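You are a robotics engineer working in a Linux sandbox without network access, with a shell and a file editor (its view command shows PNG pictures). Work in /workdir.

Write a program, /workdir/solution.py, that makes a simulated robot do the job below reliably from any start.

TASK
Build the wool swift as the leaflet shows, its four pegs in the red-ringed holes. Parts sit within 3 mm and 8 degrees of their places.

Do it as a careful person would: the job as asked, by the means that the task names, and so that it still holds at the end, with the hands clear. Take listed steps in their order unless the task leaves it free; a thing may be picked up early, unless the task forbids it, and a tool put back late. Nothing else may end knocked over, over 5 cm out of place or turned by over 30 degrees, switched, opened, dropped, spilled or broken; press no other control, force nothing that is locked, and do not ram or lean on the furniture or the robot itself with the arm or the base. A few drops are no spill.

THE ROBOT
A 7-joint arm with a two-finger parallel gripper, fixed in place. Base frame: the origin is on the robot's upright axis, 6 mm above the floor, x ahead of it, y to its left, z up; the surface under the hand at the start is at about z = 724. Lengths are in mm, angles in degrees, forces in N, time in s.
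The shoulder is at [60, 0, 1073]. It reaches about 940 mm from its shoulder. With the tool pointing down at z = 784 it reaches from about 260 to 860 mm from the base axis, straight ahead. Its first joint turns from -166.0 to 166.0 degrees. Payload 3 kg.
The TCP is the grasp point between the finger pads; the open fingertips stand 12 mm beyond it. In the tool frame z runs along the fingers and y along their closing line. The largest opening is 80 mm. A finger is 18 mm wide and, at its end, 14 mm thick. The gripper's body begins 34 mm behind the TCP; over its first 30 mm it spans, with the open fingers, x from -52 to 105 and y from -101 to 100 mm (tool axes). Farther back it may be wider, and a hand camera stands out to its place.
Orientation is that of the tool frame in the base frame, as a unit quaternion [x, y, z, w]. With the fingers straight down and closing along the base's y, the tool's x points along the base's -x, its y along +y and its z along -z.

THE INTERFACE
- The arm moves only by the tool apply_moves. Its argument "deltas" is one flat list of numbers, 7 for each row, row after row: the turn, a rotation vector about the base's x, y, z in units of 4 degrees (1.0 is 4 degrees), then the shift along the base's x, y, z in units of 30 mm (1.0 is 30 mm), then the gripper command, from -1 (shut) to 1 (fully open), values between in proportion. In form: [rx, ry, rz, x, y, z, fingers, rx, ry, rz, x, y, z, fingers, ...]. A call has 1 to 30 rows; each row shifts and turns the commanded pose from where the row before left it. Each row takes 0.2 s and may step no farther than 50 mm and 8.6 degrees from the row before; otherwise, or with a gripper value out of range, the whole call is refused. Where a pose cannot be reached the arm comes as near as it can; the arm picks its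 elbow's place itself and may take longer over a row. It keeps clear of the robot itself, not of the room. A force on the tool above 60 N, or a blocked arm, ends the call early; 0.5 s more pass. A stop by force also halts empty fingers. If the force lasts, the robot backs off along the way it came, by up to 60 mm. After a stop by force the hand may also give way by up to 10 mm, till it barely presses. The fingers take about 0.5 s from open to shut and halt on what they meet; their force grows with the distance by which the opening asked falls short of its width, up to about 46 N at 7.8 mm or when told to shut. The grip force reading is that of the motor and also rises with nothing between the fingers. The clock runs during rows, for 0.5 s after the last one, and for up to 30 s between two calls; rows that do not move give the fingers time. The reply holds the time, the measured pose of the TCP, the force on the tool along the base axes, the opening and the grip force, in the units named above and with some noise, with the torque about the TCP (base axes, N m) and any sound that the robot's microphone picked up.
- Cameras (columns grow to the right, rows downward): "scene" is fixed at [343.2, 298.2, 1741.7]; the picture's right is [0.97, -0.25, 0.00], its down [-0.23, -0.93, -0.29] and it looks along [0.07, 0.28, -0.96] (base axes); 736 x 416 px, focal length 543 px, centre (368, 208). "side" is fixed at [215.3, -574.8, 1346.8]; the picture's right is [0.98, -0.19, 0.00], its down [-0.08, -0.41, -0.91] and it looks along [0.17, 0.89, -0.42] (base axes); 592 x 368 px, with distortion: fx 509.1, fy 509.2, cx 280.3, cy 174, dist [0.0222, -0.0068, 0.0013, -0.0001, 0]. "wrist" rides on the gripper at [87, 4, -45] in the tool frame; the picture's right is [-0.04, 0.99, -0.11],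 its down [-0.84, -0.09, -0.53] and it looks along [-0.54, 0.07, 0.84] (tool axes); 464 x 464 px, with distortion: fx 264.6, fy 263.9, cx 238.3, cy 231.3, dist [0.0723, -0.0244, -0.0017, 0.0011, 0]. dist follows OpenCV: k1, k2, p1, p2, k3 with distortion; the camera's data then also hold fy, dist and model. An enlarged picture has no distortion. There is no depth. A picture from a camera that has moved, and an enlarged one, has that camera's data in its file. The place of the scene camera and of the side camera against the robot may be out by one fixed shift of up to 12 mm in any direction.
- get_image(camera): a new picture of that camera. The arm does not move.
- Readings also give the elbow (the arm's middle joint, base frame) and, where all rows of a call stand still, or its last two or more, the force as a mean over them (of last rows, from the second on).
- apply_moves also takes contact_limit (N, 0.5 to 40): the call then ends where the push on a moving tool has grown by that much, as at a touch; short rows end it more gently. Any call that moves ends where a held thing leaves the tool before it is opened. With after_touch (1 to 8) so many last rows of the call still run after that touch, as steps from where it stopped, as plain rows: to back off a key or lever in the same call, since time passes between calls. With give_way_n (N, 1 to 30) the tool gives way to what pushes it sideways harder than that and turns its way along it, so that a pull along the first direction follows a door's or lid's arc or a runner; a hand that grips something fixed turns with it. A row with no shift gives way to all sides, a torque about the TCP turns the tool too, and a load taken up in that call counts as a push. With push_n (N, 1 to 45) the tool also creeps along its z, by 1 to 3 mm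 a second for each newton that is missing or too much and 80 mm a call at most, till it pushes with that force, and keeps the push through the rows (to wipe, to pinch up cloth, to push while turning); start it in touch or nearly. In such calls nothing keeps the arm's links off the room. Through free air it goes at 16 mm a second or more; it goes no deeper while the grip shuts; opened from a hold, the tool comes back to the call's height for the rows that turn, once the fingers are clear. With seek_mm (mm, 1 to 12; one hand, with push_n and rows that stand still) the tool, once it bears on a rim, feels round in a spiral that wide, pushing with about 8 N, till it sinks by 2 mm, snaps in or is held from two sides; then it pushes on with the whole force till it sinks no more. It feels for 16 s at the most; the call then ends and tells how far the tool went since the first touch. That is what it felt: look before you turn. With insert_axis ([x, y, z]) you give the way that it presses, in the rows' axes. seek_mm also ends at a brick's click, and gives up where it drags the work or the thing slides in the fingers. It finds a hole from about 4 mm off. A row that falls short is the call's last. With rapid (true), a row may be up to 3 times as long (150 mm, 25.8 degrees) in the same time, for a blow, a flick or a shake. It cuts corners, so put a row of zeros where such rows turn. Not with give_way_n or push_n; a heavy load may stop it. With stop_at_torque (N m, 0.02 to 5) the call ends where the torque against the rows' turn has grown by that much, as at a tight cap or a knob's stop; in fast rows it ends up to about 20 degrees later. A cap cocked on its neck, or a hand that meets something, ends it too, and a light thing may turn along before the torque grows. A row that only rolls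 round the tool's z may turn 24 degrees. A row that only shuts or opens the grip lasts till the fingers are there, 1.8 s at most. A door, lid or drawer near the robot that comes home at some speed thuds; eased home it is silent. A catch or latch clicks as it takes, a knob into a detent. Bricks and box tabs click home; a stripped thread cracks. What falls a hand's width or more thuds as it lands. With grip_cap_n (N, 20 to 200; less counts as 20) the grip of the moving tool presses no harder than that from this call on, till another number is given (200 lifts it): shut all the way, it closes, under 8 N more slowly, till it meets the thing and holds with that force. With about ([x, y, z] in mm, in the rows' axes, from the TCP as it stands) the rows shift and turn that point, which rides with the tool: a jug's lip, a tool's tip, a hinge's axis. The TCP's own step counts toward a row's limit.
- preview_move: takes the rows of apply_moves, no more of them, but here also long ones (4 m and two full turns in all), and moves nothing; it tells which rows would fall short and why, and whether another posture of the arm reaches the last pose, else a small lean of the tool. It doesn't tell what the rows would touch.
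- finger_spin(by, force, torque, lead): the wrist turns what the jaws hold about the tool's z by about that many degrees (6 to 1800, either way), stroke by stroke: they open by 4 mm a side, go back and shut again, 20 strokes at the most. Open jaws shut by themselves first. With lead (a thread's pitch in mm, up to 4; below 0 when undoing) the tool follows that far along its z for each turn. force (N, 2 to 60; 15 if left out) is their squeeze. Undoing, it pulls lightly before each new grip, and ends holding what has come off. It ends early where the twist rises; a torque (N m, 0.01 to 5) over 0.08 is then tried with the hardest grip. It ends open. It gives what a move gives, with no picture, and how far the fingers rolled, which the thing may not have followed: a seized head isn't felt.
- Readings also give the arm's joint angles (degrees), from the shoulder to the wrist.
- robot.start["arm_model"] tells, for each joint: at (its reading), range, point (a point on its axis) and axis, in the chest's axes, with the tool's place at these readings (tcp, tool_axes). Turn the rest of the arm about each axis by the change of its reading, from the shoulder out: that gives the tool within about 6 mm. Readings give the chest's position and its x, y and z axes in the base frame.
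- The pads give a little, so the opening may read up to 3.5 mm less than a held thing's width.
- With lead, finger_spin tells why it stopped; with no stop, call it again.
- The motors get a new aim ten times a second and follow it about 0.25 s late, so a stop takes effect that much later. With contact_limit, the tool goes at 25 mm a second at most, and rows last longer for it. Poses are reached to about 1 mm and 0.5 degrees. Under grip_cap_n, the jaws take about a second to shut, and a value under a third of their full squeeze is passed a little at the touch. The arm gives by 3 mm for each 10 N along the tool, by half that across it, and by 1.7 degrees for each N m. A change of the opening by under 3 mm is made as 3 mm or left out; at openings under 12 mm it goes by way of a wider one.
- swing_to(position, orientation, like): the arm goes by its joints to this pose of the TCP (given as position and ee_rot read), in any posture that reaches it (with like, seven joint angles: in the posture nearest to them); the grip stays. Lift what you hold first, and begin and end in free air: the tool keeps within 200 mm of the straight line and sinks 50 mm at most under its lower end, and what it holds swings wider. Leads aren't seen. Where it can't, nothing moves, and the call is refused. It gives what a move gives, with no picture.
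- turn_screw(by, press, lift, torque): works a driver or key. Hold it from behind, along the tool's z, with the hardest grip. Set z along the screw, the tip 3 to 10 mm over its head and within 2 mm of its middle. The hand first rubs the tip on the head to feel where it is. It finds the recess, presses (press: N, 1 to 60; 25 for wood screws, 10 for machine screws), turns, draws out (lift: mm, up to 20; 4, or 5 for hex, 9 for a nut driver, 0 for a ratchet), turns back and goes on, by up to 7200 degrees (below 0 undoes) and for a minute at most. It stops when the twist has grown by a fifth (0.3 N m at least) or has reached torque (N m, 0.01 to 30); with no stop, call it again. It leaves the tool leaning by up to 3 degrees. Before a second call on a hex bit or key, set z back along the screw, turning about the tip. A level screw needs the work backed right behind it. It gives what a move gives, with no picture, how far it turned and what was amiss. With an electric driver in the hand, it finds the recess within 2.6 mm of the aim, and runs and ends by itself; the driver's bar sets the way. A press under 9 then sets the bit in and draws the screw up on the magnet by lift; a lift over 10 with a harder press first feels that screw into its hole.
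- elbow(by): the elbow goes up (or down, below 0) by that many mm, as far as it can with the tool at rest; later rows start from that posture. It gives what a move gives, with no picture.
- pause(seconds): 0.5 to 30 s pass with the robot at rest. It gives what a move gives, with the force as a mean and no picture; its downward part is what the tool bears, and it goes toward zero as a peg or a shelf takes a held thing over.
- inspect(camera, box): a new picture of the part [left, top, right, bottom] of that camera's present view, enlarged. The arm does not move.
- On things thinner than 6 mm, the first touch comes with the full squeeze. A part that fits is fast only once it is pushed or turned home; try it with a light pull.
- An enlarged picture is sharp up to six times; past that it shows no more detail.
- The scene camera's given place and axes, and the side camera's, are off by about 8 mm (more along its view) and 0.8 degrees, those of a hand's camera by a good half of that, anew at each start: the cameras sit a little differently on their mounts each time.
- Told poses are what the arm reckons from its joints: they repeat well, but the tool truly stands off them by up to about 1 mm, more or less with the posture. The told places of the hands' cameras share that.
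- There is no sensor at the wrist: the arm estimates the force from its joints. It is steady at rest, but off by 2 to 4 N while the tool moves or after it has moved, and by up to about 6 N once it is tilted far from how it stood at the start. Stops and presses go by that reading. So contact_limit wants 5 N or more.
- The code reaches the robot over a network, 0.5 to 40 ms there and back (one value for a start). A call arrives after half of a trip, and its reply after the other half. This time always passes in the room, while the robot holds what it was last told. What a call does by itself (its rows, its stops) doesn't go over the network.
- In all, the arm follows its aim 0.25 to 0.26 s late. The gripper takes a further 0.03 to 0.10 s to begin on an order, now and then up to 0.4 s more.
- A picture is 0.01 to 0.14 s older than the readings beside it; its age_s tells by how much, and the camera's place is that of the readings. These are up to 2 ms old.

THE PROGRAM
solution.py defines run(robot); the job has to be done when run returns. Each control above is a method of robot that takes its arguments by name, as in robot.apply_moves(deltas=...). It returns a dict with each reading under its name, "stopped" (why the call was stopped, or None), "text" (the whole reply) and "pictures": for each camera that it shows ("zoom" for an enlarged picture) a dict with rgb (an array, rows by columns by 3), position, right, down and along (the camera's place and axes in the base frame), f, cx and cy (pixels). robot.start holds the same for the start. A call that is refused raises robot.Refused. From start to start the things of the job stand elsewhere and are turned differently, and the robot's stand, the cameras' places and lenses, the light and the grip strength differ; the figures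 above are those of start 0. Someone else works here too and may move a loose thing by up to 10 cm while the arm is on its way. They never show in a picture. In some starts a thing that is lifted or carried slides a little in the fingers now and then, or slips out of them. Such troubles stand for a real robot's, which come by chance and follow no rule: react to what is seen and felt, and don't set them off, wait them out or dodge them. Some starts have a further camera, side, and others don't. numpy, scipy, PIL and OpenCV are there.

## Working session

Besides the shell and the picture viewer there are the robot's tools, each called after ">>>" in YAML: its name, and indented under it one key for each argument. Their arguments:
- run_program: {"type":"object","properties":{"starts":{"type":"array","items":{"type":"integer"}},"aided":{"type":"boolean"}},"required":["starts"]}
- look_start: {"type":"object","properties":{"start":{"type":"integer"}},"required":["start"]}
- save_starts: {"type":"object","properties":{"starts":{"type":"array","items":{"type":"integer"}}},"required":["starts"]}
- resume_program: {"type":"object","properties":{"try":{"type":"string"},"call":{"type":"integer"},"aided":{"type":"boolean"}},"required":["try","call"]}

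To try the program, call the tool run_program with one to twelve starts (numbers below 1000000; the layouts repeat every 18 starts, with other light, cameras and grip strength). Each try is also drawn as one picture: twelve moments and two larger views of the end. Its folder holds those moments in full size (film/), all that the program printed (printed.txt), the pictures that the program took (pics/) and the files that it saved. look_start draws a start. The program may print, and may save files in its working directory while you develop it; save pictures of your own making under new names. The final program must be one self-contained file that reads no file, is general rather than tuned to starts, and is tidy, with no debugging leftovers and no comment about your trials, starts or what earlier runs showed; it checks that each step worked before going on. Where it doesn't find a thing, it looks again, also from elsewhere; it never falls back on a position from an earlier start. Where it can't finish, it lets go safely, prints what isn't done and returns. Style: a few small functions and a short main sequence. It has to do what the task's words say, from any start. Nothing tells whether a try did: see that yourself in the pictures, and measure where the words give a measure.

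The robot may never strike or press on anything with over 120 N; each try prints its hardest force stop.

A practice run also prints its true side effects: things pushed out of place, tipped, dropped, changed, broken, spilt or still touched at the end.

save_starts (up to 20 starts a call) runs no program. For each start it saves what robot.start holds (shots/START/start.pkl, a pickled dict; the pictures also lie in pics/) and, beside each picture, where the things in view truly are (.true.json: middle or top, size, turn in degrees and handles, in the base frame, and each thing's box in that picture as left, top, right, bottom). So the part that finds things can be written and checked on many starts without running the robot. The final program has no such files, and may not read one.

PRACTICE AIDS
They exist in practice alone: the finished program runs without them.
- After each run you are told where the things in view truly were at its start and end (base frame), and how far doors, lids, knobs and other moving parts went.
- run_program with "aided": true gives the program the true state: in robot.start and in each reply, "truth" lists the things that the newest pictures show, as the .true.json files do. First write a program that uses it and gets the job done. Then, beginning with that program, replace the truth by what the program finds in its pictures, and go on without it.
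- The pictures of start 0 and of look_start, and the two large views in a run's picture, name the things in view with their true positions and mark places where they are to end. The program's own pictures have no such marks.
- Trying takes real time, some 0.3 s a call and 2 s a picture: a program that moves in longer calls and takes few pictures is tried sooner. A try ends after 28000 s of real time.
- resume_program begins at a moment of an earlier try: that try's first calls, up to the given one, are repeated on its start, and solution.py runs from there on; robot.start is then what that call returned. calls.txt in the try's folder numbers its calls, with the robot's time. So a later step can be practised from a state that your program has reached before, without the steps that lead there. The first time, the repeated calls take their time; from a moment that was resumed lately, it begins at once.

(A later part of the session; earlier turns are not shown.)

```bash
cd /workdir && cat src/a_vision.py src/b_hand.py
```

```text
"""Builds the wool swift: base bar, cross bar, spindle, spacer disc, two arms and four pegs.

The parts are found with the wrist camera by fitting their shapes to the edges in its pictures.
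Lengths are in mm and angles in degrees; shapes are nominal and share one measured size factor.
"""
from collections import Counter
from contextlib import contextmanager, suppress
from dataclasses import dataclass, field, replace
from functools import cached_property, lru_cache, reduce
from itertools import product

import cv2
import numpy as np
from scipy import ndimage
from scipy.spatial import cKDTree
from scipy.spatial.transform import Rotation

X, Y, Z = np.eye(3)
DOWN = np.diag([-1.0, 1.0, -1.0])
CORNERS = np.array(list(product((False, True), repeat=3)))
COLOUR_AXES = np.array([[1 / 3, 1 / 3, 1 / 3], [-2.5, 2.5, 0], [0, 1, -1]])
CLEAR_EDGE = 0.05


class Setback(Exception):
    """A step did not work out; it may be tried again."""


# ---------------------------------------------------------------- geometry

def turn(vector):
    """Rotation matrix of a rotation vector in degrees."""
    return Rotation.from_rotvec(np.array(vector, float), degrees=True).as_matrix()


def rotvec(matrix):
    return Rotation.from_matrix(matrix).as_rotvec(degrees=True)


def heading(vector):
    return np.degrees(np.arctan2(vector[..., 1], vector[..., 0]))


def bearing(angle):
    return np.stack([np.cos(np.radians(angle)), np.sin(np.radians(angle)), 0 * angle], -1)


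def wrap(angle, period=360):
    return (angle + period / 2) % period - period / 2


def unit(vectors):
    return vectors / (np.linalg.norm(vectors, axis=-1, keepdims=True) + 1e-9)


def apart(a, b):
    """Level distance between points."""
    return np.linalg.norm((np.asarray(a) - b)[..., :2], axis=-1)


@dataclass(frozen=True)
class Pose:
    p: np.ndarray
    R: np.ndarray

    def __call__(self, points):
        return np.asarray(points, float) @ self.R.T + self.p

    def __matmul__(self, other):
        return Pose(self(other.p), self.R @ other.R)

    def inv(self):
        return Pose(-self.p @ self.R, self.R.T)

    def moved(self, shift):
        return Pose(self.p + shift, self.R)

    def lifted_to(self, z):
        return self.moved((z - self.p[2]) * Z)

    def stepped(self, step):
        """Shifted by step[:3] and turned by step[3:6], both in its own axes."""
        return self @ Pose(np.asarray(step[:3], float), turn(step[3:6]))

    def backed(self, way):
        return self.moved(-way * self.R[:, 2])

    def spun(self, angle):
        return self.stepped([0, 0, 0, 0, 0, angle])

    def pitched(self, angle):
        return self.stepped([0, 0, 0, 0, angle, 0])

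    @property
    def yaw(self):
        return heading(self.R[:, 0])

    @property
    def tilt(self):
        return np.degrees(np.arccos(np.clip(abs(self.R[2, 2]), 0, 1)))


def level(point, yaw=0.0):
    return Pose(np.array(point, float), turn(yaw * Z))


def downward(point, yaw):
    """A tool pose with the fingers down and the camera looking towards `yaw`."""
    return Pose(np.array(point, float), turn(yaw * Z) @ DOWN)


# ---------------------------------------------------------------- the parts

def circle(radius, z=0.0, x=0.0):
    return radius * bearing(np.arange(0.0, 360, 10)) + [x, 0, z]


def cuboid(low, high):
    """Points along the edges of a box that run along x."""
    xs = np.linspace(low[0], high[0], 2 + int((high[0] - low[0]) / 10))
    return np.array([[x, y, z] for x in xs for y in (low[1], high[1]) for z in (low[2], high[2])])


def turned(*profile):
    """A convex solid of revolution from (radius, height) pairs."""
    return np.vstack([circle(radius, z) for radius, z in profile])


@dataclass(frozen=True, eq=False)
class Shape:
    """Convex solids and upward hole rims (x, z, radius); the origin is the middle of the underside."""
    name: str
    solids: tuple
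    rims: tuple = ()

    points = cached_property(lambda self: np.vstack(self.solids))
    boxes = cached_property(lambda self: np.array([[solid.min(0), solid.max(0)] for solid in self.solids]))
    length = property(lambda self: np.ptp(self.points[:, 0]))
    width = property(lambda self: np.ptp(self.points[:, 1]))
    height = property(lambda self: np.ptp(self.points[:, 2]))


def lath(name, length, width, height, notch_up, peg_holes=()):
    x, y, gap = length / 2, width / 2, width / 2 + 0.7
    low, high = (0, height / 2) if notch_up else (height / 2, height)
    solids = (cuboid((-x, -y, 0), (-gap, y, height)), cuboid((-gap, -y, low), (gap, y, high)),
              cuboid((gap, -y, 0), (x, y, height)))
    return Shape(name, solids, ((0, high, 4.5), *((side * at, height, 6.05) for at in peg_holes for side in (-1, 1))))


PEG_HOLES = (100, 140, 180)
BASE_BAR = lath("base bar", 290, 44, 20, True)
CROSS_BAR = lath("cross bar", 290, 44, 20, False)
LOWER_ARM = lath("lower arm", 400, 34, 18, True, PEG_HOLES)
UPPER_ARM = lath("upper arm", 400, 34, 18, False, PEG_HOLES)
FOOT = Shape("foot", tuple(cuboid((-145, -22, 0), (145, 22, 20)) @ turn(yaw * Z) for yaw in (0, 90)))
SPINDLE = Shape("spindle", (turned((2.7, 0), (4, 1.3), (4, 66.7), (2.7, 68)),))
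DISC = Shape("spacer disc", (turned((20.5, 0), (22, 1.5), (22, 18.5), (20.5, 20)),), ((0, 18.5, 4.5),))
PEG = Shape("peg", (turned((4.3, 0), (5.6, 1.5), (5.6, 16)), turned((8, 16), (8, 94)),
                    turned((8, 94), (11, 98), (11, 104), (7, 109))))
TENON = 16
RESTING = {SPINDLE: (4, 0), PEG: (9.4, 2.1), DISC: (21.8, 43)}
ARMS, BARS, RODS = (LOWER_ARM, UPPER_ARM), (BASE_BAR, CROSS_BAR), (SPINDLE, PEG)
LATHS = ARMS + BARS
PARTS = (BASE_BAR, CROSS_BAR, SPINDLE, DISC, LOWER_ARM, UPPER_ARM, PEG, PEG, PEG, PEG)


@dataclass(frozen=True, eq=False)
class Thing:
    """A shape at a pose, hidden below the height `sunk`. Fits turn it about `pivot` and rate it by `support`."""
    shape: Shape
    pose: Pose
    size: float
    sunk: float = -1.0
    support: float = 0.0
    tag: object = field(default_factory=object)
    pivot: Pose = level([0, 0, 0])

    def points(self, local=None):
        return self.pose((self.shape.points if local is None else np.asarray(local, float)) * self.size)

    def corners(self):
        """The eight corners of each solid's box."""
        return self.points(np.where(CORNERS, self.shape.boxes[:, 1:], self.shape.boxes[:, :1]))

    def hides(self, eye, points):
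        """Which points lie inside or behind this thing, seen from the eye."""
        eye, points = self.pose.inv()(eye), self.pose.inv()(points)
        hidden = np.zeros(points.shape[:-1], bool)
        for box in self.shape.boxes * self.size + [[-1], [1]]:
            reach = (box - eye) / (points - eye + 1e-9)[..., None, :]
            enter, leave = reach.min(-2).max(-1), reach.max(-2).min(-1)
            hidden |= (enter < np.minimum(leave, 1)) & (enter > 0)
        return hidden

    @property
    def top(self):
        return self.points(self.shape.height * Z)

    @property
    def middle(self):
        return (self.pose.p + self.top) / 2

    @property
    def lying(self):
        return self.pose.tilt > 45

    def play(self, shift, rise, spin):
        """Spreads for a fit, in the thing's own axes, that let it move about on what it rests on."""
        if self.lying:
            return [rise, shift, shift, 3 * spin, 0, 0]
        return [shift, shift, rise, 0, 0, spin * (self.shape in LATHS)]

    def at(self, pose):
        return replace(self, pose=pose)

    def stepped(self, step):
        return replace(self, pose=(self.pose @ self.pivot).stepped(step) @ self.pivot.inv(), size=self.size + step[6])


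def laid_down(shape, spot, size):
    """A rod on its side, or the disc tipped so that it drops flat; its foot points along the spot's x, its x down."""
    radius, slope = RESTING[shape]
    pose = spot.stepped([0, 0, radius * size, 0, slope - 90, 0]) @ level([0, 0, -shape.height * size / 2], 180)
    return Thing(shape, pose, size)


def misfit(seen, goal):
    """How far a part is from a place: in mm, or in steps of two degrees."""
    turned_by = abs(wrap(seen.pose.yaw - goal.pose.yaw, 180)) if seen.shape in LATHS else 0
    return max(np.linalg.norm(seen.middle - goal.middle), (goal.pose.inv() @ seen.pose).tilt / 2, turned_by / 2)


# ---------------------------------------------------------------- pictures

def sample(image, pixels, border=cv2.BORDER_REPLICATE):
    pixels = np.clip(pixels, -9999, 9999).astype(np.float32)
    return cv2.remap(image, pixels[..., 0], pixels[..., 1], cv2.INTER_LINEAR, borderMode=border)


class View:
    """A picture without distortion; `fix` corrects the camera's told pose, `screens` are things in the way."""

    def __init__(self, picture, fix, screens=()):
        axes = np.column_stack([picture[key] for key in ("right", "down", "along")])
        self.told = Pose(np.array(picture["position"], float), Rotation.from_matrix(axes).as_matrix())
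        self.f, self.centre = picture["f"], np.array([picture["cx"], picture["cy"]]) - 0.5
        self.fix, self.screens, self.rgb = fix, screens, picture["rgb"]
        self.extent = np.array(self.rgb.shape[1::-1])
        self.light = cv2.GaussianBlur((self.rgb.astype(np.float32) + 12) ** 2, (0, 0), 0.8)
        smooth = cv2.GaussianBlur(self.rgb.astype(np.float32), (0, 0), 1.0) + 6
        self.green = np.log(smooth[..., 1] / smooth[..., 0])

    @property
    def pose(self):
        return self.told.stepped(self.fix)

    def project(self, points, pose=None):
        local = (pose or self.pose).inv()(points)
        depth = np.maximum(local[..., 2], 1e-3)
        return local[..., :2] / depth[..., None] * self.f + self.centre, depth

    def shows(self, pixels, border=3):
        return ((pixels > border) & (pixels < self.extent - 1 - border)).all(-1)

    def outline(self, points):
        """Indices, pixels and depths of the corners of a convex solid's outline."""
        pixels, depth = self.project(points)
        ahead = np.flatnonzero((depth > 6) & self.shows(pixels, -4000))
        if len(ahead) < 3:
            return None
        corners = ahead[cv2.convexHull(pixels[ahead].astype(np.float32), returnPoints=False)[:, 0]]
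        return corners, pixels[corners], depth[corners]

    def sees(self, points, border=3, own=None):
        """Which points lie in the picture and behind no screen but the one with their own tag."""
        seen, eye = self.shows(self.project(points)[0], border), self.pose.p
        for screen in self.screens:
            if screen.tag is not own:
                seen[seen] = ~screen.hides(eye, points[seen])
        return seen


# ---------------------------------------------------------------- fitting shapes to edges

def covered(hull, pixels):
    sides = np.roll(hull, -1, 0) - hull
    offset = pixels[:, None] - hull
    return (sides[:, 0] * offset[..., 1] - sides[:, 1] * offset[..., 0] >= 0).all(1)


def along_outline(local, pixels, depth, spacing):
    """Evenly spaced model points along a closed outline, with their outward normals in the picture."""
    sides = np.roll(pixels, -1, 0) - pixels
    length = np.linalg.norm(sides, axis=1) + 1e-6
    ends = np.cumsum(length)
    marks = np.arange(spacing / 2, ends[-1], spacing)
    i = np.searchsorted(ends, marks)
    j = (i + 1) % len(pixels)
    part = 1 - (ends[i] - marks) / length[i]
    part = part * depth[i] / (part * depth[i] + (1 - part) * depth[j])
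    return local[i] + part[:, None] * (local[j] - local[i]), unit(sides[i, ::-1] * [1, -1])


def model_edges(view, thing):
    """Model points on the visible outline and hole rims, their normals, and which lie on rims."""
    solids, facing = thing.shape.solids, unit(view.pose.p - thing.top) @ thing.pose.R[:, 2] > 0.2
    pieces = [*solids, *(circle(radius, z, x) for x, z, radius in thing.shape.rims
                         if facing and view.sees(thing.points([[x, 0, z]]), 3, thing.tag)[0])]
    hulls = [view.outline(thing.points(piece)) for piece in pieces]
    found = [np.zeros((0, 6))]
    for k, (piece, hull) in enumerate(zip(pieces, hulls)):
        if hull is not None:
            is_rim = k >= len(solids)
            local, normal = along_outline(piece[hull[0]], hull[1], hull[2], 2.5 if is_rim else 5)
            outside = view.project(thing.points(local))[0] + 2.5 * normal
            keep = local[:, 2] > thing.sunk
            for other in [] if is_rim else filter(None, hulls[:k] + hulls[k + 1:len(solids)]):
                keep &= ~covered(other[1], outside)
            found.append(np.c_[local, normal, np.full(len(local), is_rim)][keep])
    found = np.vstack(found)
    found = found[view.sees(thing.points(found[:, :3]), 7, thing.tag)]
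    return found[:, :3], found[:, 3:5], found[:, 5] > 0


def edge_strength(view, pixels, normal, is_rim, offsets):
    """Colour gradient across each model point at the given pixel offsets; a rim has to be dark inside."""
    line = pixels[:, None] + offsets[None, :, None] * normal[:, None]
    sideways = (normal[:, ::-1] * [1, -1] * np.where(is_rim, 0.8, 2.0)[:, None])[:, None]
    light = sum(sample(view.light, line + k * sideways) for k in (-1, 0, 1))
    around = ndimage.uniform_filter1d(light.mean(2), 21, axis=1, mode="nearest")
    slope = np.gradient(light @ COLOUR_AXES.T, offsets, axis=1) / around[..., None]
    return np.where(is_rim[:, None], np.maximum(slope[..., 0], 0), np.linalg.norm(slope, axis=2)) * view.shows(line)


def measure_one(view, thing, reach):
    local, normal, is_rim = model_edges(view, thing)
    offsets = np.arange(-reach, reach + 0.1, 0.5)
    if not len(local):
        return np.zeros((0, len(offsets))), np.zeros((0, 13)), is_rim
    points, camera, steps = thing.points(local), view.pose, 1e-3 * np.eye(7)
    pixels = view.project(points, camera)[0]
    shifted = [view.project(thing.stepped(step).points(local), camera)[0] for step in steps]
    shifted += [view.project(points, camera.stepped(step))[0] for step in steps[:6]]
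    jacobian = np.column_stack([((other - pixels) * normal).sum(1) * 1e3 for other in shifted])
    return edge_strength(view, pixels, normal, is_rim, offsets), jacobian, is_rim


def measure(views, thing, reach):
    """Per model point: edge strengths within `reach` pixels, and how pose, size and camera move the point."""
    return [np.concatenate(column) for column in zip(*(measure_one(view, thing, reach) for view in views))]


def nearest_edges(strength):
    """Offset in pixels of the strongest edge in each row, and how far it can be trusted."""
    rows, peak = np.arange(len(strength)), strength.argmax(1)
    i = np.clip(peak, 1, strength.shape[1] - 2)
    before, top, after = (strength[rows, i + k] for k in (-1, 0, 1))
    finer = np.clip(0.5 * (before - after) / np.minimum(before - 2 * top + after, -1e-9), -1, 1)
    return (i + finer - (strength.shape[1] - 1) / 2) / 2, (peak == i) * top ** 2 / (top ** 2 + CLEAR_EDGE ** 2)


def solve(jacobian, offset, trust, spread, taken):
    """Robust least-squares step; `taken` is the way already gone from a guess with the given spread."""
    scaled, step = jacobian * spread, np.zeros(len(spread))
    pull = taken / np.where(spread > 0, spread, 1)
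    for tolerance in (3.0, 2.0, 1.2, 1.0):
        weighted = 0.15 * scaled.T * trust / (1 + ((offset - scaled @ step) / tolerance) ** 2) ** 2
        step = np.linalg.solve(weighted @ scaled + np.eye(len(spread)), weighted @ offset - pull)
    return step * spread


def search(views, thing, spread):
    """The step, within about twice the spread, that lays the most model points on edges."""
    jacobian = measure(views, thing, 1)[1][:, :7]
    if not len(jacobian):
        return np.zeros(7)
    reach = int(np.clip(2.2 * np.percentile(np.linalg.norm(jacobian * spread, axis=1), 90), 4, 150))
    strength, jacobian, _ = measure(views, thing, reach)
    some = slice(None, None, 1 + len(strength) // 500)
    strength, scaled = strength[some] / (strength[some] + 2 * CLEAR_EDGE), (jacobian[some, :7] * spread).T
    random, best = np.random.default_rng(0), np.zeros(7)
    for width in (1.0, 0.5, 0.25, 0.12, 0.06, 0.06):
        blurred = ndimage.gaussian_filter1d(ndimage.maximum_filter1d(strength, 1 + int(reach * width / 4)), 2)
        steps = random.normal(size=(1500, 7)) * width
        steps[1000:] = np.eye(7)[random.choice(np.flatnonzero(spread), 500)] * random.normal(size=(500, 1))
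        tries = np.vstack([best, np.clip(best + steps, -2.2, 2.2)]) * (spread > 0)
        index = np.clip(np.rint(2 * (tries @ scaled + reach)).astype(int), 0, 4 * reach)
        score = blurred[np.arange(len(blurred)), index].mean(1) - 0.002 * (tries ** 2).sum(1)
        best = tries[score.argmax()]
    return best * spread


def refine(views, thing, spread, taken):
    """Pulls a thing onto the nearest edges; with 13 spreads the camera's correction is adjusted too.

    The support is the share of edges found; the holes count as much as the outline.
    """
    count = len(spread)
    for reach in (5, 3, 2.5):
        strength, jacobian, is_rim = measure(views, thing, reach)
        if len(strength) < 12:
            return replace(thing, support=0.0)
        offset, trust = nearest_edges(strength)
        step = solve(jacobian[:, :count], offset, trust, spread, taken)
        thing, taken = thing.stepped(step), taken + step
        views[0].fix[:count - 7] += step[7:]
    hit = trust * (np.abs(offset - jacobian[:, :count] @ step) < 1.5)
    shares = [hit[kind].mean() for kind in (is_rim, ~is_rim) if kind.sum() > 9] or [0]
    return replace(thing, support=float(np.mean([*shares, min(shares), min(shares)])))


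def fit(views, thing, spread):
    """Fits three shifts and three turns in the thing's own axes, each within about twice its spread."""
    spread = np.array([*spread, 0.0])
    step = search(views, thing, spread)
    return refine(views, thing.stepped(step), spread, step)


def best_fit(views, things, spread):
    return max((fit(views, thing, spread) for thing in things), key=lambda thing: thing.support)


def narrow_down(views, guesses, spread):
    """Fits many rough guesses, then the better ones ever more narrowly, and gives the best."""
    for share in (1, 0.6, 0.4, 0.2):
        fits = [fit(views, guess, np.multiply(share, spread)) for guess in guesses]
        guesses = sorted(fits, key=lambda thing: -thing.support)[:1 + len(fits) // 3]
    return guesses[0]


def calibrate(views, thing):
    """Finds the camera's correction, and the size of a thing at a known height, from several views of it."""
    spread = np.array([20, 20, 0, 0, 0, 5, 0.05, 6, 6, 6, 1, 1, 1])
    for doubt in (1.0, 0.5, 0.25):
        rows, offsets = [], []
        for view in views:
            alone = fit([view], thing, doubt * np.array([8, 8, 8, 0, 0, 2]))
            change = thing.pose.inv() @ alone.pose
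            rows.append(measure([view], thing, 1)[1] * alone.support ** 3)
            offsets.append(rows[-1][:, :6] @ np.r_[change.p, rotvec(change.R)])
        scaled = np.vstack(rows) * spread
        step = spread * np.linalg.solve(scaled.T @ scaled + 30 * np.eye(13), scaled.T @ np.concatenate(offsets))
        thing = thing.stepped(step)
        views[0].fix += step[7:]
    for _ in range(2):
        thing = refine(views, thing, spread, np.zeros(13))
    return thing


# ---------------------------------------------------------------- the hand

PALM = (cuboid((-34, -102, -107), (34, 102, -33)),)
FITTINGS = (cuboid((-54, -24, -107), (-34, 24, -50)), cuboid((34, -14, -107), (70, 16, -55)),
            cuboid((70, -20, -75), (108, 26, -31)), cuboid((-55, -105, -260), (55, 105, -107)))
UPPER_LINK, FOREARM = 327, 393
WRIST = Shape("wrist", (cuboid((-50, -50, -50), (50, 50, 50)),))


@lru_cache(maxsize=None)
def gripper(opening, whole=True):
    """The fingers, which thicken away from their tips, and the palm; if whole, with the camera and the flange."""
    finger = [cuboid((-half, opening / 2, z0), (half, opening / 2 + thick, z1))
              for half, thick, z0, z1 in ((9.5, 15, -8, 12), (11, 27, -34, -8))]
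    return Shape("gripper", (*finger, *(solid * [1, -1, 1] for solid in finger), *PALM, *FITTINGS * whole))


class Hand:
    """The arm, its gripper and its camera.

    `aim` is the commanded pose, `held` the held thing in the tool frame, `last_held` where a thing was last held.
    """

    def __init__(self, robot):
        self.robot, self.fix, self.opening = robot, np.zeros(6), 80.0
        self.held, self.last_held, self.fell_short = None, None, False
        self.note(robot.start)
        self.aim = self.pose
        self.lens = View(robot.start["pictures"]["wrist"], np.zeros(6))
        self.mount = self.pose.inv() @ self.lens.told
        self.shoulder = np.add(robot.start["chest position"], robot.start["arm_model"]["point"][0])

    def note(self, reply):
        self.pose = Pose(np.array(reply["position"], float), Rotation.from_quat(reply["ee_rot"]).as_matrix())
        self.width, self.force, self.stopped = reply["width"], np.array(reply["force"]), reply["stopped"]
        self.joints = reply["joint angles"]

    def bulk(self, pose, whole=True):
        """The gripper, what it holds and, if whole, the wrist, with the tool at this pose."""
        held = [self.held.at(pose @ self.held.pose)] if self.held else []
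        return [Thing(gripper(round(self.width), whole), pose, 1.0), *held, *[self.wrist(pose)] * whole]

    def wrist(self, pose):
        """The end of the forearm, which lies beside the flange on the shoulder's side."""
        flange, along = pose(-207 * Z), pose.R[:, 2]
        back = -bearing(self.azimuth(flange))
        return Thing(WRIST, Pose(flange + 88 * unit(back - (back @ along) * along), pose.R), 1.0)

    def azimuth(self, point):
        return heading(point - self.shoulder)

    def twist(self, pose):
        """The tool's turn against the arm's plane, counted through the wrist's range, and its lean."""
        x, y, z, w = Rotation.from_matrix(pose.R @ DOWN).as_quat()
        yaw = 2 * np.degrees(np.arctan2(z, w))
        return wrap(yaw - self.azimuth(pose.p) - 45) + 45, rotvec(pose.R @ DOWN @ turn(-yaw * Z))

    def wrist_angles(self, pose):
        """The wrist's bend, from the forearm down to the fingers, and its roll, with the arm in its plane."""
        reach, along = self.wrist(pose).pose.p - self.shoulder, pose.R[:, 2]
        far, ahead = np.linalg.norm(reach), bearing(heading(reach))
        droop = np.arccos(min((FOREARM ** 2 + far ** 2 - UPPER_LINK ** 2) / (2 * FOREARM * far), 1))
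        slope = np.arcsin(reach[2] / far) - droop - np.radians(12)
        forearm, twist = (np.cos(slope) * ahead + np.sin(slope) * Z) @ pose.R, self.twist(pose)[0]
        bend = 90 + np.degrees(slope - np.arctan2(along @ ahead, -along[2]))
        return bend, twist + wrap(heading(forearm) - twist, 180)

    def slack(self, pose):
        """How far a pose lies inside what the arm reaches with ease: outwards, inwards and in the wrist's roll."""
        wrist, (bend, roll) = self.wrist(pose).pose.p, self.wrist_angles(pose)
        return np.array([706 - np.linalg.norm(wrist - self.shoulder),
                         min(apart(wrist, self.shoulder) - 162, 2 * (bend + 20)),
                         95 - max(abs(roll - 45), abs(self.twist(pose)[0] - 45)) / 2 - max(pose.tilt - 25, 0)])

    def awkwardness(self, pose):
        """A small price on a nearly straight or far-rolled wrist, and on jaws that are not level."""
        bend, roll = self.wrist_angles(pose)
        return np.exp(1 - bend / 10) + abs(roll - 20) / 2000 + 10 * pose.R[2, 1] ** 2

    def path(self, start, goal, step):
        """Poses along a straight line to the goal, turning the way that the wrist can go."""
        (twist0, lean0), (twist1, lean1) = self.twist(start), self.twist(goal)
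        yaw0, wound = twist0 + self.azimuth(start.p), wrap(twist0 + self.joints[6]) - self.joints[6]
        spin = twist1 - wound + wrap(self.azimuth(goal.p) - self.azimuth(start.p))
        spin = wrap(spin) if abs(wrap(twist1 - twist0)) < 18 else spin
        count = 1 + int(max(np.linalg.norm(goal.p - start.p) / step, (abs(spin) + np.linalg.norm(lean1 - lean0)) / 7.5))
        return [Pose(start.p + t * (goal.p - start.p),
                     turn(lean0 + t * (lean1 - lean0)) @ turn((yaw0 + t * spin) * Z) @ DOWN)
                for t in np.linspace(0, 1, count + 1)]

    def send(self, rows, **options):
        deltas = [float(value) for row in rows for value in (*row, self.opening / 40 - 1)]
        width = self.width
        self.note(self.robot.apply_moves(deltas=deltas, **options))
        if np.any(rows) or self.stopped:
            self.aim = self.pose
        if self.held:
            self.last_held = self.pose(self.held.middle)
        if self.held and self.width < 3:
            name, self.held = self.held.shape.name, None
            raise Setback(f"the {name} slipped out of the fingers")
        if self.held and abs(self.width - width) > 0.8:
            raise Setback(f"the {self.held.shape.name} has shifted in the fingers")

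    def push(self, goal, step, **options):
        """Goes straight to the goal, or as far as the call gets."""
        poses = self.path(self.aim, goal, step)
        rows = [np.r_[rotvec(b.R @ a.R.T) / 4, (b.p - a.p) / 30] for a, b in zip(poses, poses[1:])] + [np.zeros(6)]
        for first in range(0, len(rows), 30):
            self.send(rows[first:first + 30], **options)
            if self.stopped or not self.is_at(poses[:first + 31][-1], 8):
                return
        if self.is_at(goal, 3):
            miss = goal.inv() @ self.pose
            self.aim = goal.stepped(0.35 * np.r_[miss.p, rotvec(miss.R)])

    def is_at(self, goal, within):
        return np.linalg.norm(goal.p - self.pose.p) < within and np.linalg.norm(rotvec(goal.R @ self.pose.R.T)) < within

    def move(self, goal, step=40, **options):
        if not self.is_at(goal, 0.3):
            self.push(goal, step, **options)
        self.fell_short = not self.is_at(goal, 4)
        if self.fell_short:
            raise Setback(f"the arm did not get to {goal.p.round()} ({self.stopped})")

    def settle(self, goal):
        """Takes out the last level millimetre that a move has left."""
        for _ in range(3):
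            if apart(goal.p, self.pose.p) > 0.5:
                self.send([np.r_[0, 0, 0, (goal.p - self.pose.p)[:2] / 30, 0], np.zeros(6)])

    @property
    def wound(self):
        """How far the upper arm or the forearm has turned out of the arm's plane."""
        return max(abs(self.joints[2]), abs(self.joints[4]))

    def unwind(self, goal):
        """Swings to a pose high above the table, with the arm back in its plane; if refused, goes there first."""
        like = [float(self.azimuth(goal.p)), 0, 0, 110, 0, 70, -float(self.twist(goal)[0])]
        orientation = Rotation.from_matrix(goal.R).as_quat().tolist()
        for _ in range(2):
            with suppress(self.robot.Refused):
                self.note(self.robot.swing_to(position=goal.p.tolist(), orientation=orientation, like=like))
                self.aim = self.pose
                return
            self.push(goal, 25)

    def grip(self, opening):
        if opening != self.opening:
            self.opening = float(opening)
            self.send([np.zeros(6)] * 2)

    def box_round(self, points, margin):
        """The square of the camera's picture that shows these points."""
        pixels, depth = self.lens.project(points, (self.pose @ self.mount).stepped(self.fix))
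        pixels = np.clip(pixels, 0, self.lens.extent)
        pad = margin * self.lens.f / max(depth.mean(), 30)
        half = np.clip(np.ptp(pixels, axis=0).max() / 2 + pad, min(self.lens.extent) / 10, min(self.lens.extent) / 2)
        middle = np.clip((pixels.min(0) + pixels.max(0)) / 2, half, self.lens.extent - half)
        return [*(middle - half), *(middle + half)]

    def look(self, points=None, margin=15, screens=()):
        """A picture, enlarged on the points. The fingers, the held thing and the screens count as in the way."""
        box = [0, 0, *self.lens.extent] if points is None else self.box_round(np.atleast_2d(points), margin)
        view = View(self.robot.inspect(camera="wrist", box=[float(side) for side in box])["pictures"]["zoom"], self.fix)
        view.screens = [*self.bulk(view.told @ self.mount.inv(), whole=False), *screens]
        return view
```

```bash
cd /workdir && cat src/c_find.py src/d_bench.py
```

```text
# ---------------------------------------------------------------- finding things from above

TABLE_TONE, WOOD_TONE = -0.10, -0.23


def grid(centre, half, cell, z):
    """Level points round a centre, rows along y and columns along x."""
    marks = np.arange(-half, half + cell / 2, cell)
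    x, y = np.meshgrid(centre[0] + marks, centre[1] + marks)
    return np.dstack([x, y, np.full_like(x, z)])


def greenness(views, points):
    """The greenest that each point looks in any view, against the table's own tone; NaN where it is unseen."""
    tone = np.percentile([view.green[::8, ::8] for view in views], 85)
    best = np.full(points.shape[:2], np.nan)
    for view in views:
        best = np.fmax(best, np.where(view.sees(points), sample(view.green, view.project(points)[0]) - tone, np.nan))
    return best


def patches(mask, least):
    """The connected patches of a mask that have at least so many cells, the largest first."""
    labels = ndimage.label(mask)[0]
    areas = np.bincount(labels.ravel())
    return [labels == label for label in np.argsort(-areas) if label and areas[label] >= least]


def filled_hull(mask):
    hull = np.zeros(mask.shape, np.uint8)
    if mask.any():
        cv2.fillConvexPoly(hull, cv2.convexHull(np.argwhere(mask)[:, ::-1].astype(np.int32)), 1)
    return hull > 0


def beside(things, points, margin):
    """Which points lie more than a margin outside the footprints of all these things."""
    clear = np.ones(points.shape[:-1], bool)
    for thing in things:
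        axes = bearing(np.arange(0.0, 360, 45) + heading(thing.pose.R[:, 1])).T
        clear &= (points @ axes > (thing.points() @ axes).max(0) + margin).any(-1)
    return clear


def strip_template(length, width, yaw, cell, penalty):
    """Rewards a filled strip and penalises anything close beside it or beyond its ends."""
    local = np.abs(level([0, 0, 0], yaw).inv()(grid([0, 0], cell * int(length / 2 / cell + 10), cell, 0)))
    along, across = (local[..., 0] - length / 2) / cell, (local[..., 1] - width / 2) / cell
    inside = (along < 0) & (across < 0)
    flanks = (along < 0) & (across > 2) & (across < 4.5)
    beyond = (along > 3.5) & (along < 7.5) & (across < 0)
    return (inside / inside.sum() - penalty * (flanks / flanks.sum() + 0.5 * beyond / beyond.sum())).astype(np.float32)


def find_strips(mask, points, length, width, count, penalty=0.6):
    """Scores and level poses of the strips of this size that match a mask best, the best first."""
    cell, best, yaws = points[0, 1, 0] - points[0, 0, 0], np.zeros(mask.shape), np.zeros(mask.shape)
    for yaw in np.arange(0.0, 180, 2.5):
        score = cv2.filter2D(mask.astype(np.float32), -1, strip_template(length, width, yaw, cell, penalty))
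        best, yaws = np.maximum(best, score), np.where(score > best, yaw, yaws)
    found = []
    while len(found) < count and best.max() > 0.45:
        index = np.unravel_index(best.argmax(), best.shape)
        found.append((best[index], level(points[index], yaws[index])))
        local = np.abs(found[-1][1].inv()(points))
        best[(local[..., 0] < length / 2) & (local[..., 1] < width / 2 + 10)] = 0
    return found


def lath_strips(mask, points, shape, size, count):
    return find_strips(mask, points, shape.length * size, shape.width * size + 3, count)


def roundness(view, points, radius):
    """How well a level circle round each point lies on edges of the view."""
    pixels, cell = view.project(points)[0], points[0, 1, 0] - points[0, 0, 0]
    light = cv2.GaussianBlur(sample(view.light, pixels), (0, 0), 0.5 / cell)
    around = cv2.blur(light.mean(2), (9, 9))[..., None]
    down, across = (np.gradient(light @ COLOUR_AXES.T, cell, axis=axis) / around for axis in (0, 1))
    seen, score = view.sees(points), 0
    for c, s, _ in bearing(np.arange(0.0, 180, 15)):
        edge = np.linalg.norm(c * across + s * down, axis=2) - np.linalg.norm(c * down - s * across, axis=2)
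        edge = cv2.dilate(seen * np.maximum(edge, 0) / (np.abs(edge) + 0.15), np.ones((3, 3)))
        for side in (-radius / cell, radius / cell):
            score = score + np.roll(edge, (round(side * s), round(side * c)), (0, 1)) / 24
    return score


def find_circles(views, centre, half, z, radius, count):
    """Scores and middles of the level circles at this height that all the views agree on best."""
    points = grid(centre, half, 0.7, z)
    score = cv2.GaussianBlur(np.mean([roundness(view, points, radius) for view in views], 0), (0, 0), 1)
    found = []
    for _ in range(count):
        found.append((score.max(), points[np.unravel_index(score.argmax(), score.shape)]))
        score[apart(points, found[-1][1]) < radius] = -1
    return found


# ---------------------------------------------------------------- the bench

def tops_of(things):
    """Points spread over things, to keep clear of."""
    return np.vstack([np.zeros((0, 3)), *(thing.points(thing.shape.points * scale)
                                          for thing in things for scale in (1, [1, 0.33, 1]))])


def gaps(tool, things, tops):
    """For each box of these things that ride on the tool: its gap to the tops when it is lowered into place."""
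    sides = bearing(heading(tool.R[:, 1]) + np.arange(0.0, 360, 90))
    normals = np.vstack([sides, -Z, tool.R.T[::2] * np.where(tool.R[2, ::2, None] > 0, -1, 1)])
    extents, beyond = (np.vstack([thing.corners() for thing in things]) @ normals.T).max(1), normals @ tops.T
    beyond = beyond[:, (beyond < extents.max(0)[:, None] + 40).all(0)]
    return reduce(np.maximum, (row - extent[:, None] for row, extent in zip(beyond, extents.T))).min(1, initial=40)


def carried(stack, lath, place):
    """Where stacked parts get to when one lath among them slides to a place; the arms turn without the foot."""
    old, new = (level(pose.p, pose.yaw).lifted_to(0) for pose in (lath.pose, place))
    turning = PARTS if lath.shape in BARS else (*ARMS, PEG)
    return [part.at(new @ old.inv() @ part.pose if part.shape in turning else part.pose.moved(new.p - old.p))
            for part in stack]


def top_lath(stack):
    return [part for part in stack if part.shape in LATHS][-1]


class Bench:
    """What is known of the table: its height and edge, fixed things, and the loose and the built parts."""

    def __init__(self, hand):
        self.hand, self.z, self.size = hand, 728.0, 0.97
        self.loose, self.built, self.site, self.home = [], [], None, None
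        self.calibrated = self.astray = self.shifting = False
        self.fixed = self.edge = self.area = np.zeros((0, 3))

    def parts(self):
        return self.loose + self.built

    def tops(self, things=None):
        return np.vstack([self.fixed, tops_of(self.parts() if things is None else things)])

    def missing(self):
        known = [thing.shape for thing in (*self.parts(), self.hand.held) if thing]
        return list((Counter(PARTS) - Counter(known)).elements())

    def follow(self, old, new):
        """A built lath was seen elsewhere; the rest has moved with it."""
        self.built = carried(self.built, old, new.pose)

    def forget(self, old):
        self.loose = [thing for thing in self.loose if thing.tag is not old.tag]

    def overhangs(self, thing):
        return cKDTree(self.edge[:, :2]).query(thing.points()[:, :2])[0].min() < 10

    def gap(self, poses, tops):
        return min(gaps(pose, self.hand.bulk(pose), tops).min() for pose in poses)

    def stand(self, pose):
        """The nearest pose to this one that is within reach and clear of everything."""
        tops = self.tops()
        for _ in range(80):
            outwards, inwards, _ = self.hand.slack(pose)
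            ahead = bearing(self.hand.azimuth(pose.p))
            if min(outwards, inwards) < 0:
                pose = pose.moved(8 * np.sign(outwards - inwards) * ahead)
            elif self.gap([pose], tops) < 15:
                pose = pose.moved(8 * (Z if pose.p[2] < self.z + 320 else -ahead))
            else:
                break
        return pose

    def travel(self, goal):
        """Goes to the goal by the lowest way that clears everything: up, across and down."""
        hand, tops = self.hand, np.vstack([self.tops(), self.area])
        start, end = hand.pose, goal
        if apart(start.p, end.p) > 12 or np.linalg.norm(rotvec(end.R @ start.R.T)) > 6:
            for z in min(start.p[2], end.p[2]) + np.arange(0.0, 500, 10):
                start, end = (pose.lifted_to(max(z, pose.p[2])) for pose in (hand.pose, goal))
                if self.gap(hand.path(start, end, 12), tops) > 14:
                    break
        for pose in (start, end):
            if not hand.is_at(pose, 3) and abs(pose.p[2] - goal.p[2]) + apart(pose.p, goal.p) > 3:
                hand.move(pose, 25 if hand.held else 40)
        hand.move(goal, 25 if hand.held else 40)

    def rise(self):
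        """Takes the hand up, clear of everything, and unwinds the arm there."""
        hand = self.hand
        hand.push(self.stand(hand.pose.lifted_to(max(hand.pose.p[2], self.z + 350))), 40)
        if hand.pose.p[2] < self.z + 250:
            raise Setback(f"the arm did not get up ({hand.stopped})")
        if hand.wound > 45 or hand.pose.tilt > 20 or hand.fell_short:
            yaw = hand.azimuth(hand.pose.p) + np.clip(hand.twist(hand.pose)[0], -90, 180)
            hand.unwind(self.stand(downward(hand.pose.p, yaw)))

    def look(self, points, margin=15):
        return self.hand.look(points, margin, self.parts())

    def look_from(self, point, stands, screens=()):
        """Pictures of a point's surroundings, each by (turn, its place in the tool frame, half width)."""
        views = []
        for spin, place, half in stands:
            pose = downward(point, self.hand.azimuth(point) + spin)
            self.travel(self.stand(pose.stepped([*-np.array(place), 0, 0, 0])))
            views.append(self.hand.look(point, half, screens))
        return views


# ---------------------------------------------------------------- taking stock

CALIBRATION = ((0, (0, 0, 200), 130), (-80, (0, 0, 120), 90), (0, (0, 80, 120), 90), (0, (0, -80, 120), 90),
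               (0, (80, 0, 120), 90), (90, (0, 0, 120), 90), (90, (40, 0, 60), 70), (170, (0, 0, 120), 90),
               (170, (60, 0, 120), 90))
ROUND_ABOUT = tuple((spin, (20, 0, 160), 90) for spin in (-60, 0, 60))
SEARCH = np.vstack([np.zeros(3), 130 * bearing(np.arange(0.0, 360, 60))])
STANCES = ((PEG, 4, 19), (SPINDLE, 4, 22), (DISC, 0, -1), (DISC, 19, -1), (PEG, 42, TENON))
CROWNS = {PEG: (101, 11), SPINDLE: (67, 4), DISC: (19, 21.5)}
PROPPED = ((20, 0), (40, 0), (58, 0), *((rise, side * pitch) for side in (-1, 1)
                                        for rise, pitch in ((12, 4), (24, 8), (44, 12), (60, 16))))
FOUND = 0.55


def survey(bench):
    """Wide pictures from high up, to either side for as long as the table goes on."""
    hand, views = bench.hand, {}
    first = hand.azimuth(hand.pose.p)
    bench.rise()
    hand.grip(80)
    for side in (-28, 28):
        for angle in first + side * np.arange(6):
            if angle not in views:
                hand.move(downward(hand.shoulder + 520 * bearing(angle), angle).lifted_to(bench.z + 470))
                if hand.wound > 20:
                    hand.unwind(hand.pose)
                views[angle] = hand.look(screens=bench.built)
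            ahead = np.arange(450, 860, 10)[:, None, None] * bearing(angle + side * np.linspace(0.8, 1.2, 5))
            green = greenness(list(views.values()), level(hand.shoulder).lifted_to(bench.z)(ahead))
            if np.sum(green > TABLE_TONE) < 25:
                break
    return list(views.values())


class Chart:
    """The table from above, at some height: which cells belong to it, and which look bare, covered or like wood."""

    def __init__(self, bench, views, height=8):
        self.points = grid(bench.hand.shoulder, 1100, 4, bench.z + height)
        green = greenness(views, self.points)
        self.bare = green > TABLE_TONE
        self.table = filled_hull(np.any(patches(ndimage.binary_opening(self.bare, iterations=3), 2500), 0))
        if not self.table.any():
            raise Setback("the table is not in sight")
        inner = ndimage.binary_erosion(self.table, iterations=3)
        self.covered = inner & (green < TABLE_TONE)
        too_broad = ndimage.binary_opening(self.covered, np.ones((3, 3)), iterations=12)
        self.wood = inner & (green < WOOD_TONE) & ~too_broad

    def blobs(self, things):
        """The covered patches that these things do not account for, as points, the largest first."""
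        return [self.points[patch] for patch in patches(self.covered & beside(things, self.points, 10), 14)]


def leaflet_tops(blob, shoulder):
    """The leaflet stands like a tent: it slopes up and back from its straight front edge."""
    frames = [level(blob[0], heading(blob.mean(0) - shoulder) + angle) for angle in np.arange(-50.0, 50)]
    depths = [frame.inv()(blob)[:, 0] for frame in frames]
    best = np.argmax([np.sum(depth < np.percentile(depth, 0.5) + 10) for depth in depths])
    front = np.percentile(depths[best], 0.5) - 3
    sides = frames[best].inv()(blob[depths[best] < front + 30])[:, 1]
    return frames[best]([(front + back, side, min(1.2 * back, 290)) for back in np.arange(0, 330, 8)
                         for side in np.linspace(sides.min() - 3, sides.max() + 3, 36)])


def chart_fixed(bench, chart):
    """Notes the table's edge, walls that may stand round it, the leaflet, and whatever else is no known part."""
    if bench.site:
        return
    shoulder, blobs = bench.hand.shoulder, chart.blobs(bench.parts())
    rim = chart.table & ~ndimage.binary_erosion(chart.table)
    bench.area, bench.edge = chart.points[::5, ::5][chart.table[::5, ::5]], chart.points[rim]
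    behind = bench.edge + 40 * unit((bench.edge - shoulder) * [1, 1, 0])
    walls = bench.edge[cKDTree(bench.area).query(behind)[0] > 18]
    height = 115 if {PEG, SPINDLE} & set(bench.missing()) else 18
    bench.fixed = np.vstack([walls[apart(walls, shoulder) > 650][::3] + 600 * Z, *(
        leaflet_tops(blob, shoulder) if len(blob) > 2000 else blob[::3] + height * Z for blob in blobs)])


def feel_table(bench):
    """Finds the table's height by touching a bare spot with the fingertips."""
    hand = bench.hand
    spots = bench.area[np.abs(apart(bench.area, hand.shoulder) - 580) < 80]
    room = cKDTree(np.vstack([bench.tops(), bench.edge, bench.edge - 60 * Z])[:, :2]).query(spots[:, :2])[0]
    spots = spots[room > min(45, room.max() - 5)]
    tools = [downward(spot, hand.azimuth(spot)).lifted_to(bench.z + 12) for spot in spots]
    tool = max(tools, key=lambda tool: min(bench.gap([tool], bench.tops()), 25) - apart(tool.p, hand.pose.p) / 100)
    bench.travel(tool.moved(120 * Z))
    hand.grip(20)
    hand.move(tool.moved(26 * Z))
    for reach, step in ((52, 2.5), (8, 0.6)):
        hand.push(hand.pose.moved(-reach * Z), step, contact_limit=6)
        if not hand.stopped:
            raise Setback("the table was not felt")
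        bench.z = hand.pose.p[2] - 12
        hand.move(hand.pose.moved(4 * Z))
    hand.move(tool.moved(60 * Z))
    hand.grip(80)


def calibrate_on(bench, arm):
    """Measures the camera's mounting and the parts' size on one end of an arm; tells whether that worked."""
    ends = arm.points([[side * 140, 0, arm.shape.height] for side in (-1, 1)])
    end = min(ends, key=lambda end: abs(apart(end, bench.hand.shoulder) - 540))
    views = bench.look_from(end, CALIBRATION[:1])
    arm = best_fit(views, [replace(arm, shape=shape) for shape in ARMS], [10, 10, 10, 0, 0, 2])
    if arm.support > 0.22:
        arm = calibrate(views + bench.look_from(end, CALIBRATION[1:]), arm.at(arm.pose.lifted_to(bench.z)))
        bench.calibrated = arm.support > 0.7
    if bench.calibrated:
        bench.size = arm.size
    else:
        bench.hand.fix[:] = 0
    return bench.calibrated


def sketch(bench, views):
    """Notes roughly where the laths and the other things are."""
    chart, bench.loose = Chart(bench, views), []
    bench.loose = rough_laths(bench, chart)
    chart_fixed(bench, chart)


def get_bearings(bench, views):
    """Measures the table's height, the camera's mounting and the size of the parts."""
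    try:
        sketch(bench, views)
        feel_table(bench)
        sketch(bench, views)
        strips = sorted(bench.loose, key=lambda strip: apart(strip.pose.p, bench.hand.shoulder))
        if not any(calibrate_on(bench, strip) for strip in strips if strip.shape in ARMS):
            raise Setback("the camera could not be measured on an arm")
    finally:
        bench.loose = []


def rough_laths(bench, chart):
    """Strips of wood in the chart that may be the missing arms and bars; they may lie across known parts."""
    wanted, found = [ARMS[0] if shape in ARMS else BARS[0] for shape in bench.missing() if shape in LATHS], []
    known = [part for part in bench.parts() if part.top[2] > chart.points[0, 0, 2] - 35]
    while wanted:
        wood = np.where(beside(known + found, chart.points, 7), chart.wood, 0.4)
        options = [Thing(shape, pose.lifted_to(bench.z), bench.size, support=score + 0.05 * (shape in ARMS))
                   for shape in set(wanted) for score, pose in lath_strips(wood, chart.points, shape, bench.size, 1)]
        if not options:
            break
        found.append(max(options, key=lambda strip: strip.support))
        wanted.remove(found[-1].shape)
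    return found


def note_found(bench, part, least=FOUND):
    new = all(misfit(part, other) > 12 for other in bench.parts() if other.shape.length == part.shape.length)
    if part.support > least and new and part.shape in bench.missing():
        bench.loose.append(part)


def find_laths(bench, chart):
    """Looks closely at each strip of wood to see which lath it is and just how it lies: flat, or propped up."""
    for strip in sorted(rough_laths(bench, chart), key=lambda strip: -bench.hand.azimuth(strip.pose.p)):
        across = wrap(strip.pose.yaw + 90 - bench.hand.azimuth(strip.pose.p), 180)
        views = bench.look_from(strip.top, ((across, (0, 0, 260), 190), (across, (20, 0, 130), 60)))
        kinds = [replace(strip, shape=shape) for shape in LATHS if shape in bench.missing()]
        part = best_fit(views, kinds, [8, 5, 0.5, 0, 0, 2])
        if part.support < 0.8:
            views += bench.look_from(strip.top, [(across, (-60, side, 180), 130) for side in (-90, 90)])
            kinds = [kind.stepped([0, 0, rise, 0, pitch, 0, 0]) for kind in kinds for rise, pitch in PROPPED]
            part = narrow_down(views, [part, *kinds], [14, 8, 6, 7, 2, 2])
        note_found(bench, part)


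def find_standing(bench, views, spot):
    """Looks for pegs, the spindle and the disc by their round tops."""
    for shape, foot, sunk in STANCES:
        (height, radius), count = np.multiply(CROWNS[shape], bench.size), bench.missing().count(shape)
        if count and (foot < 10 or bench.built):
            for score, top in find_circles(views, spot, 80, bench.z + foot + height, radius, count + 3):
                guess = Thing(shape, level(top - height * Z), bench.size, sunk)
                part = fit(views, guess, guess.play(1.5, foot / 30, 0))
                note_found(bench, replace(part, support=(part.support + score) / 2))


def unlike(green, tone):
    """How far, from 0 to 1, each cell differs from a surface of this tone."""
    return np.nan_to_num(np.clip(1.4 * np.abs(green - tone) / -min(TABLE_TONE, 0.4 * tone) - 0.4, 0, 1), nan=0.3)


def is_borne(bench, rod, floor):
    """Whether a rod can rest at this height: on the free table, or with laths under both of its halves."""
    if floor == bench.z:
        return not bench.overhangs(rod) and apart(bench.fixed, rod.middle).min(initial=9) > 6
    laths = [part for part in bench.parts() if abs(part.top[2] - floor) < 3]
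    borne = ~beside(laths, np.linspace(rod.pose.p, rod.top, 20), 0)
    return borne[:11].any() and borne[9:].any()


def rod_strips(views, points, shape, size, lath):
    """Strips of a rod's size that have neither the table's colour nor that of a lath close by."""
    green = greenness(views, points)
    wood = green[~beside([lath] if lath else [], points, -4) & ~np.isnan(green)]
    mask = np.minimum(unlike(green, 0), unlike(green, np.median(wood)) if len(wood) else not lath)
    return find_strips(mask, points, shape.height * size, 1.6 * RESTING[shape][0], 2, 1.0)


def lying_rods(bench, views, spot):
    """What may be a missing peg or spindle on its side: in the open, beside a lath or on one.

    Its patch of colour counts more than its outline, as the spindle's edges mirror the table.
    """
    laths = [part for part in bench.parts() if part.shape in LATHS and not beside([part], spot, 100)]
    places = [(None, bench.z), *((lath, floor) for lath in laths for floor in (bench.z, lath.top[2] + 0.6))]
    for shape, (lath, floor) in product(set(RODS) & set(bench.missing()), places):
        for score, strip in rod_strips(views, grid(spot, 130, 1.5, floor + RESTING[shape][0]), shape, bench.size, lath):
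            ways = [laid_down(shape, strip.lifted_to(floor).spun(spin), bench.size) for spin in (0, 180)]
            rod = best_fit(views, ways, ways[0].play(RESTING[shape][0] / 2, 0.2, 1.5))
            if is_borne(bench, rod, floor):
                yield replace(rod, support=score + 0.1 * rod.support)


def tipped_discs(bench, views, spot):
    """What may be the missing disc, leaning on something or standing on its rim."""
    points = grid(spot, 130, 2, bench.z + 20)
    mask = unlike(greenness(views, points), 0) * beside(bench.parts(), points, 3)
    for _, strip in find_strips(mask, points, 40, 20, 3) if DISC in bench.missing() else []:
        poses = [strip.spun(spin).pitched(tilt).backed(10) for spin in range(0, 360, 45) for tilt in (25, 55, 85)]
        yield narrow_down(views, [Thing(DISC, pose, bench.size) for pose in poses], [4, 4, 4, 10, 10, 0])


def find_round_parts(bench, spots, least):
    """Looks at each spot from three sides, till all round parts are found; fallen ones need the least support given."""
    looks = []
    for spot in spots:
        if set(bench.missing()) & set(CROWNS):
            looks.append((bench.look_from(level(spot).lifted_to(bench.z + 48).p, ROUND_ABOUT, bench.parts()), spot))
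            find_standing(bench, *looks[-1])
    fallen = [part for look in looks for find in (lying_rods, tipped_discs) for part in find(bench, *look)]
    for part in sorted(fallen, key=lambda part: -part.support):
        note_found(bench, part, least)


def take_stock(bench):
    """Surveys the table and finds the parts whose places are not known."""
    views = survey(bench)
    if not bench.calibrated:
        get_bearings(bench, views)
    chart = Chart(bench, views)
    bench.loose = [thing for thing in bench.loose if chart.bare[~beside([thing], chart.points, 0)].mean() < 0.3]
    chart_fixed(bench, chart)
    for height in (8, 45, 68):
        if set(bench.missing()) & set(LATHS):
            find_laths(bench, Chart(bench, views, height))
    chart_fixed(bench, chart)
    spots = [(blob.min(0) + blob.max(0)) / 2 for blob in chart.blobs(bench.parts()) if len(blob) < 2000][:8]
    nearby = [] if bench.hand.last_held is None else list(bench.hand.last_held + SEARCH)
    find_round_parts(bench, spots + nearby[:1], 0.85)
    find_round_parts(bench, nearby + spots, 0.62)
    chart_fixed(bench, chart)
```

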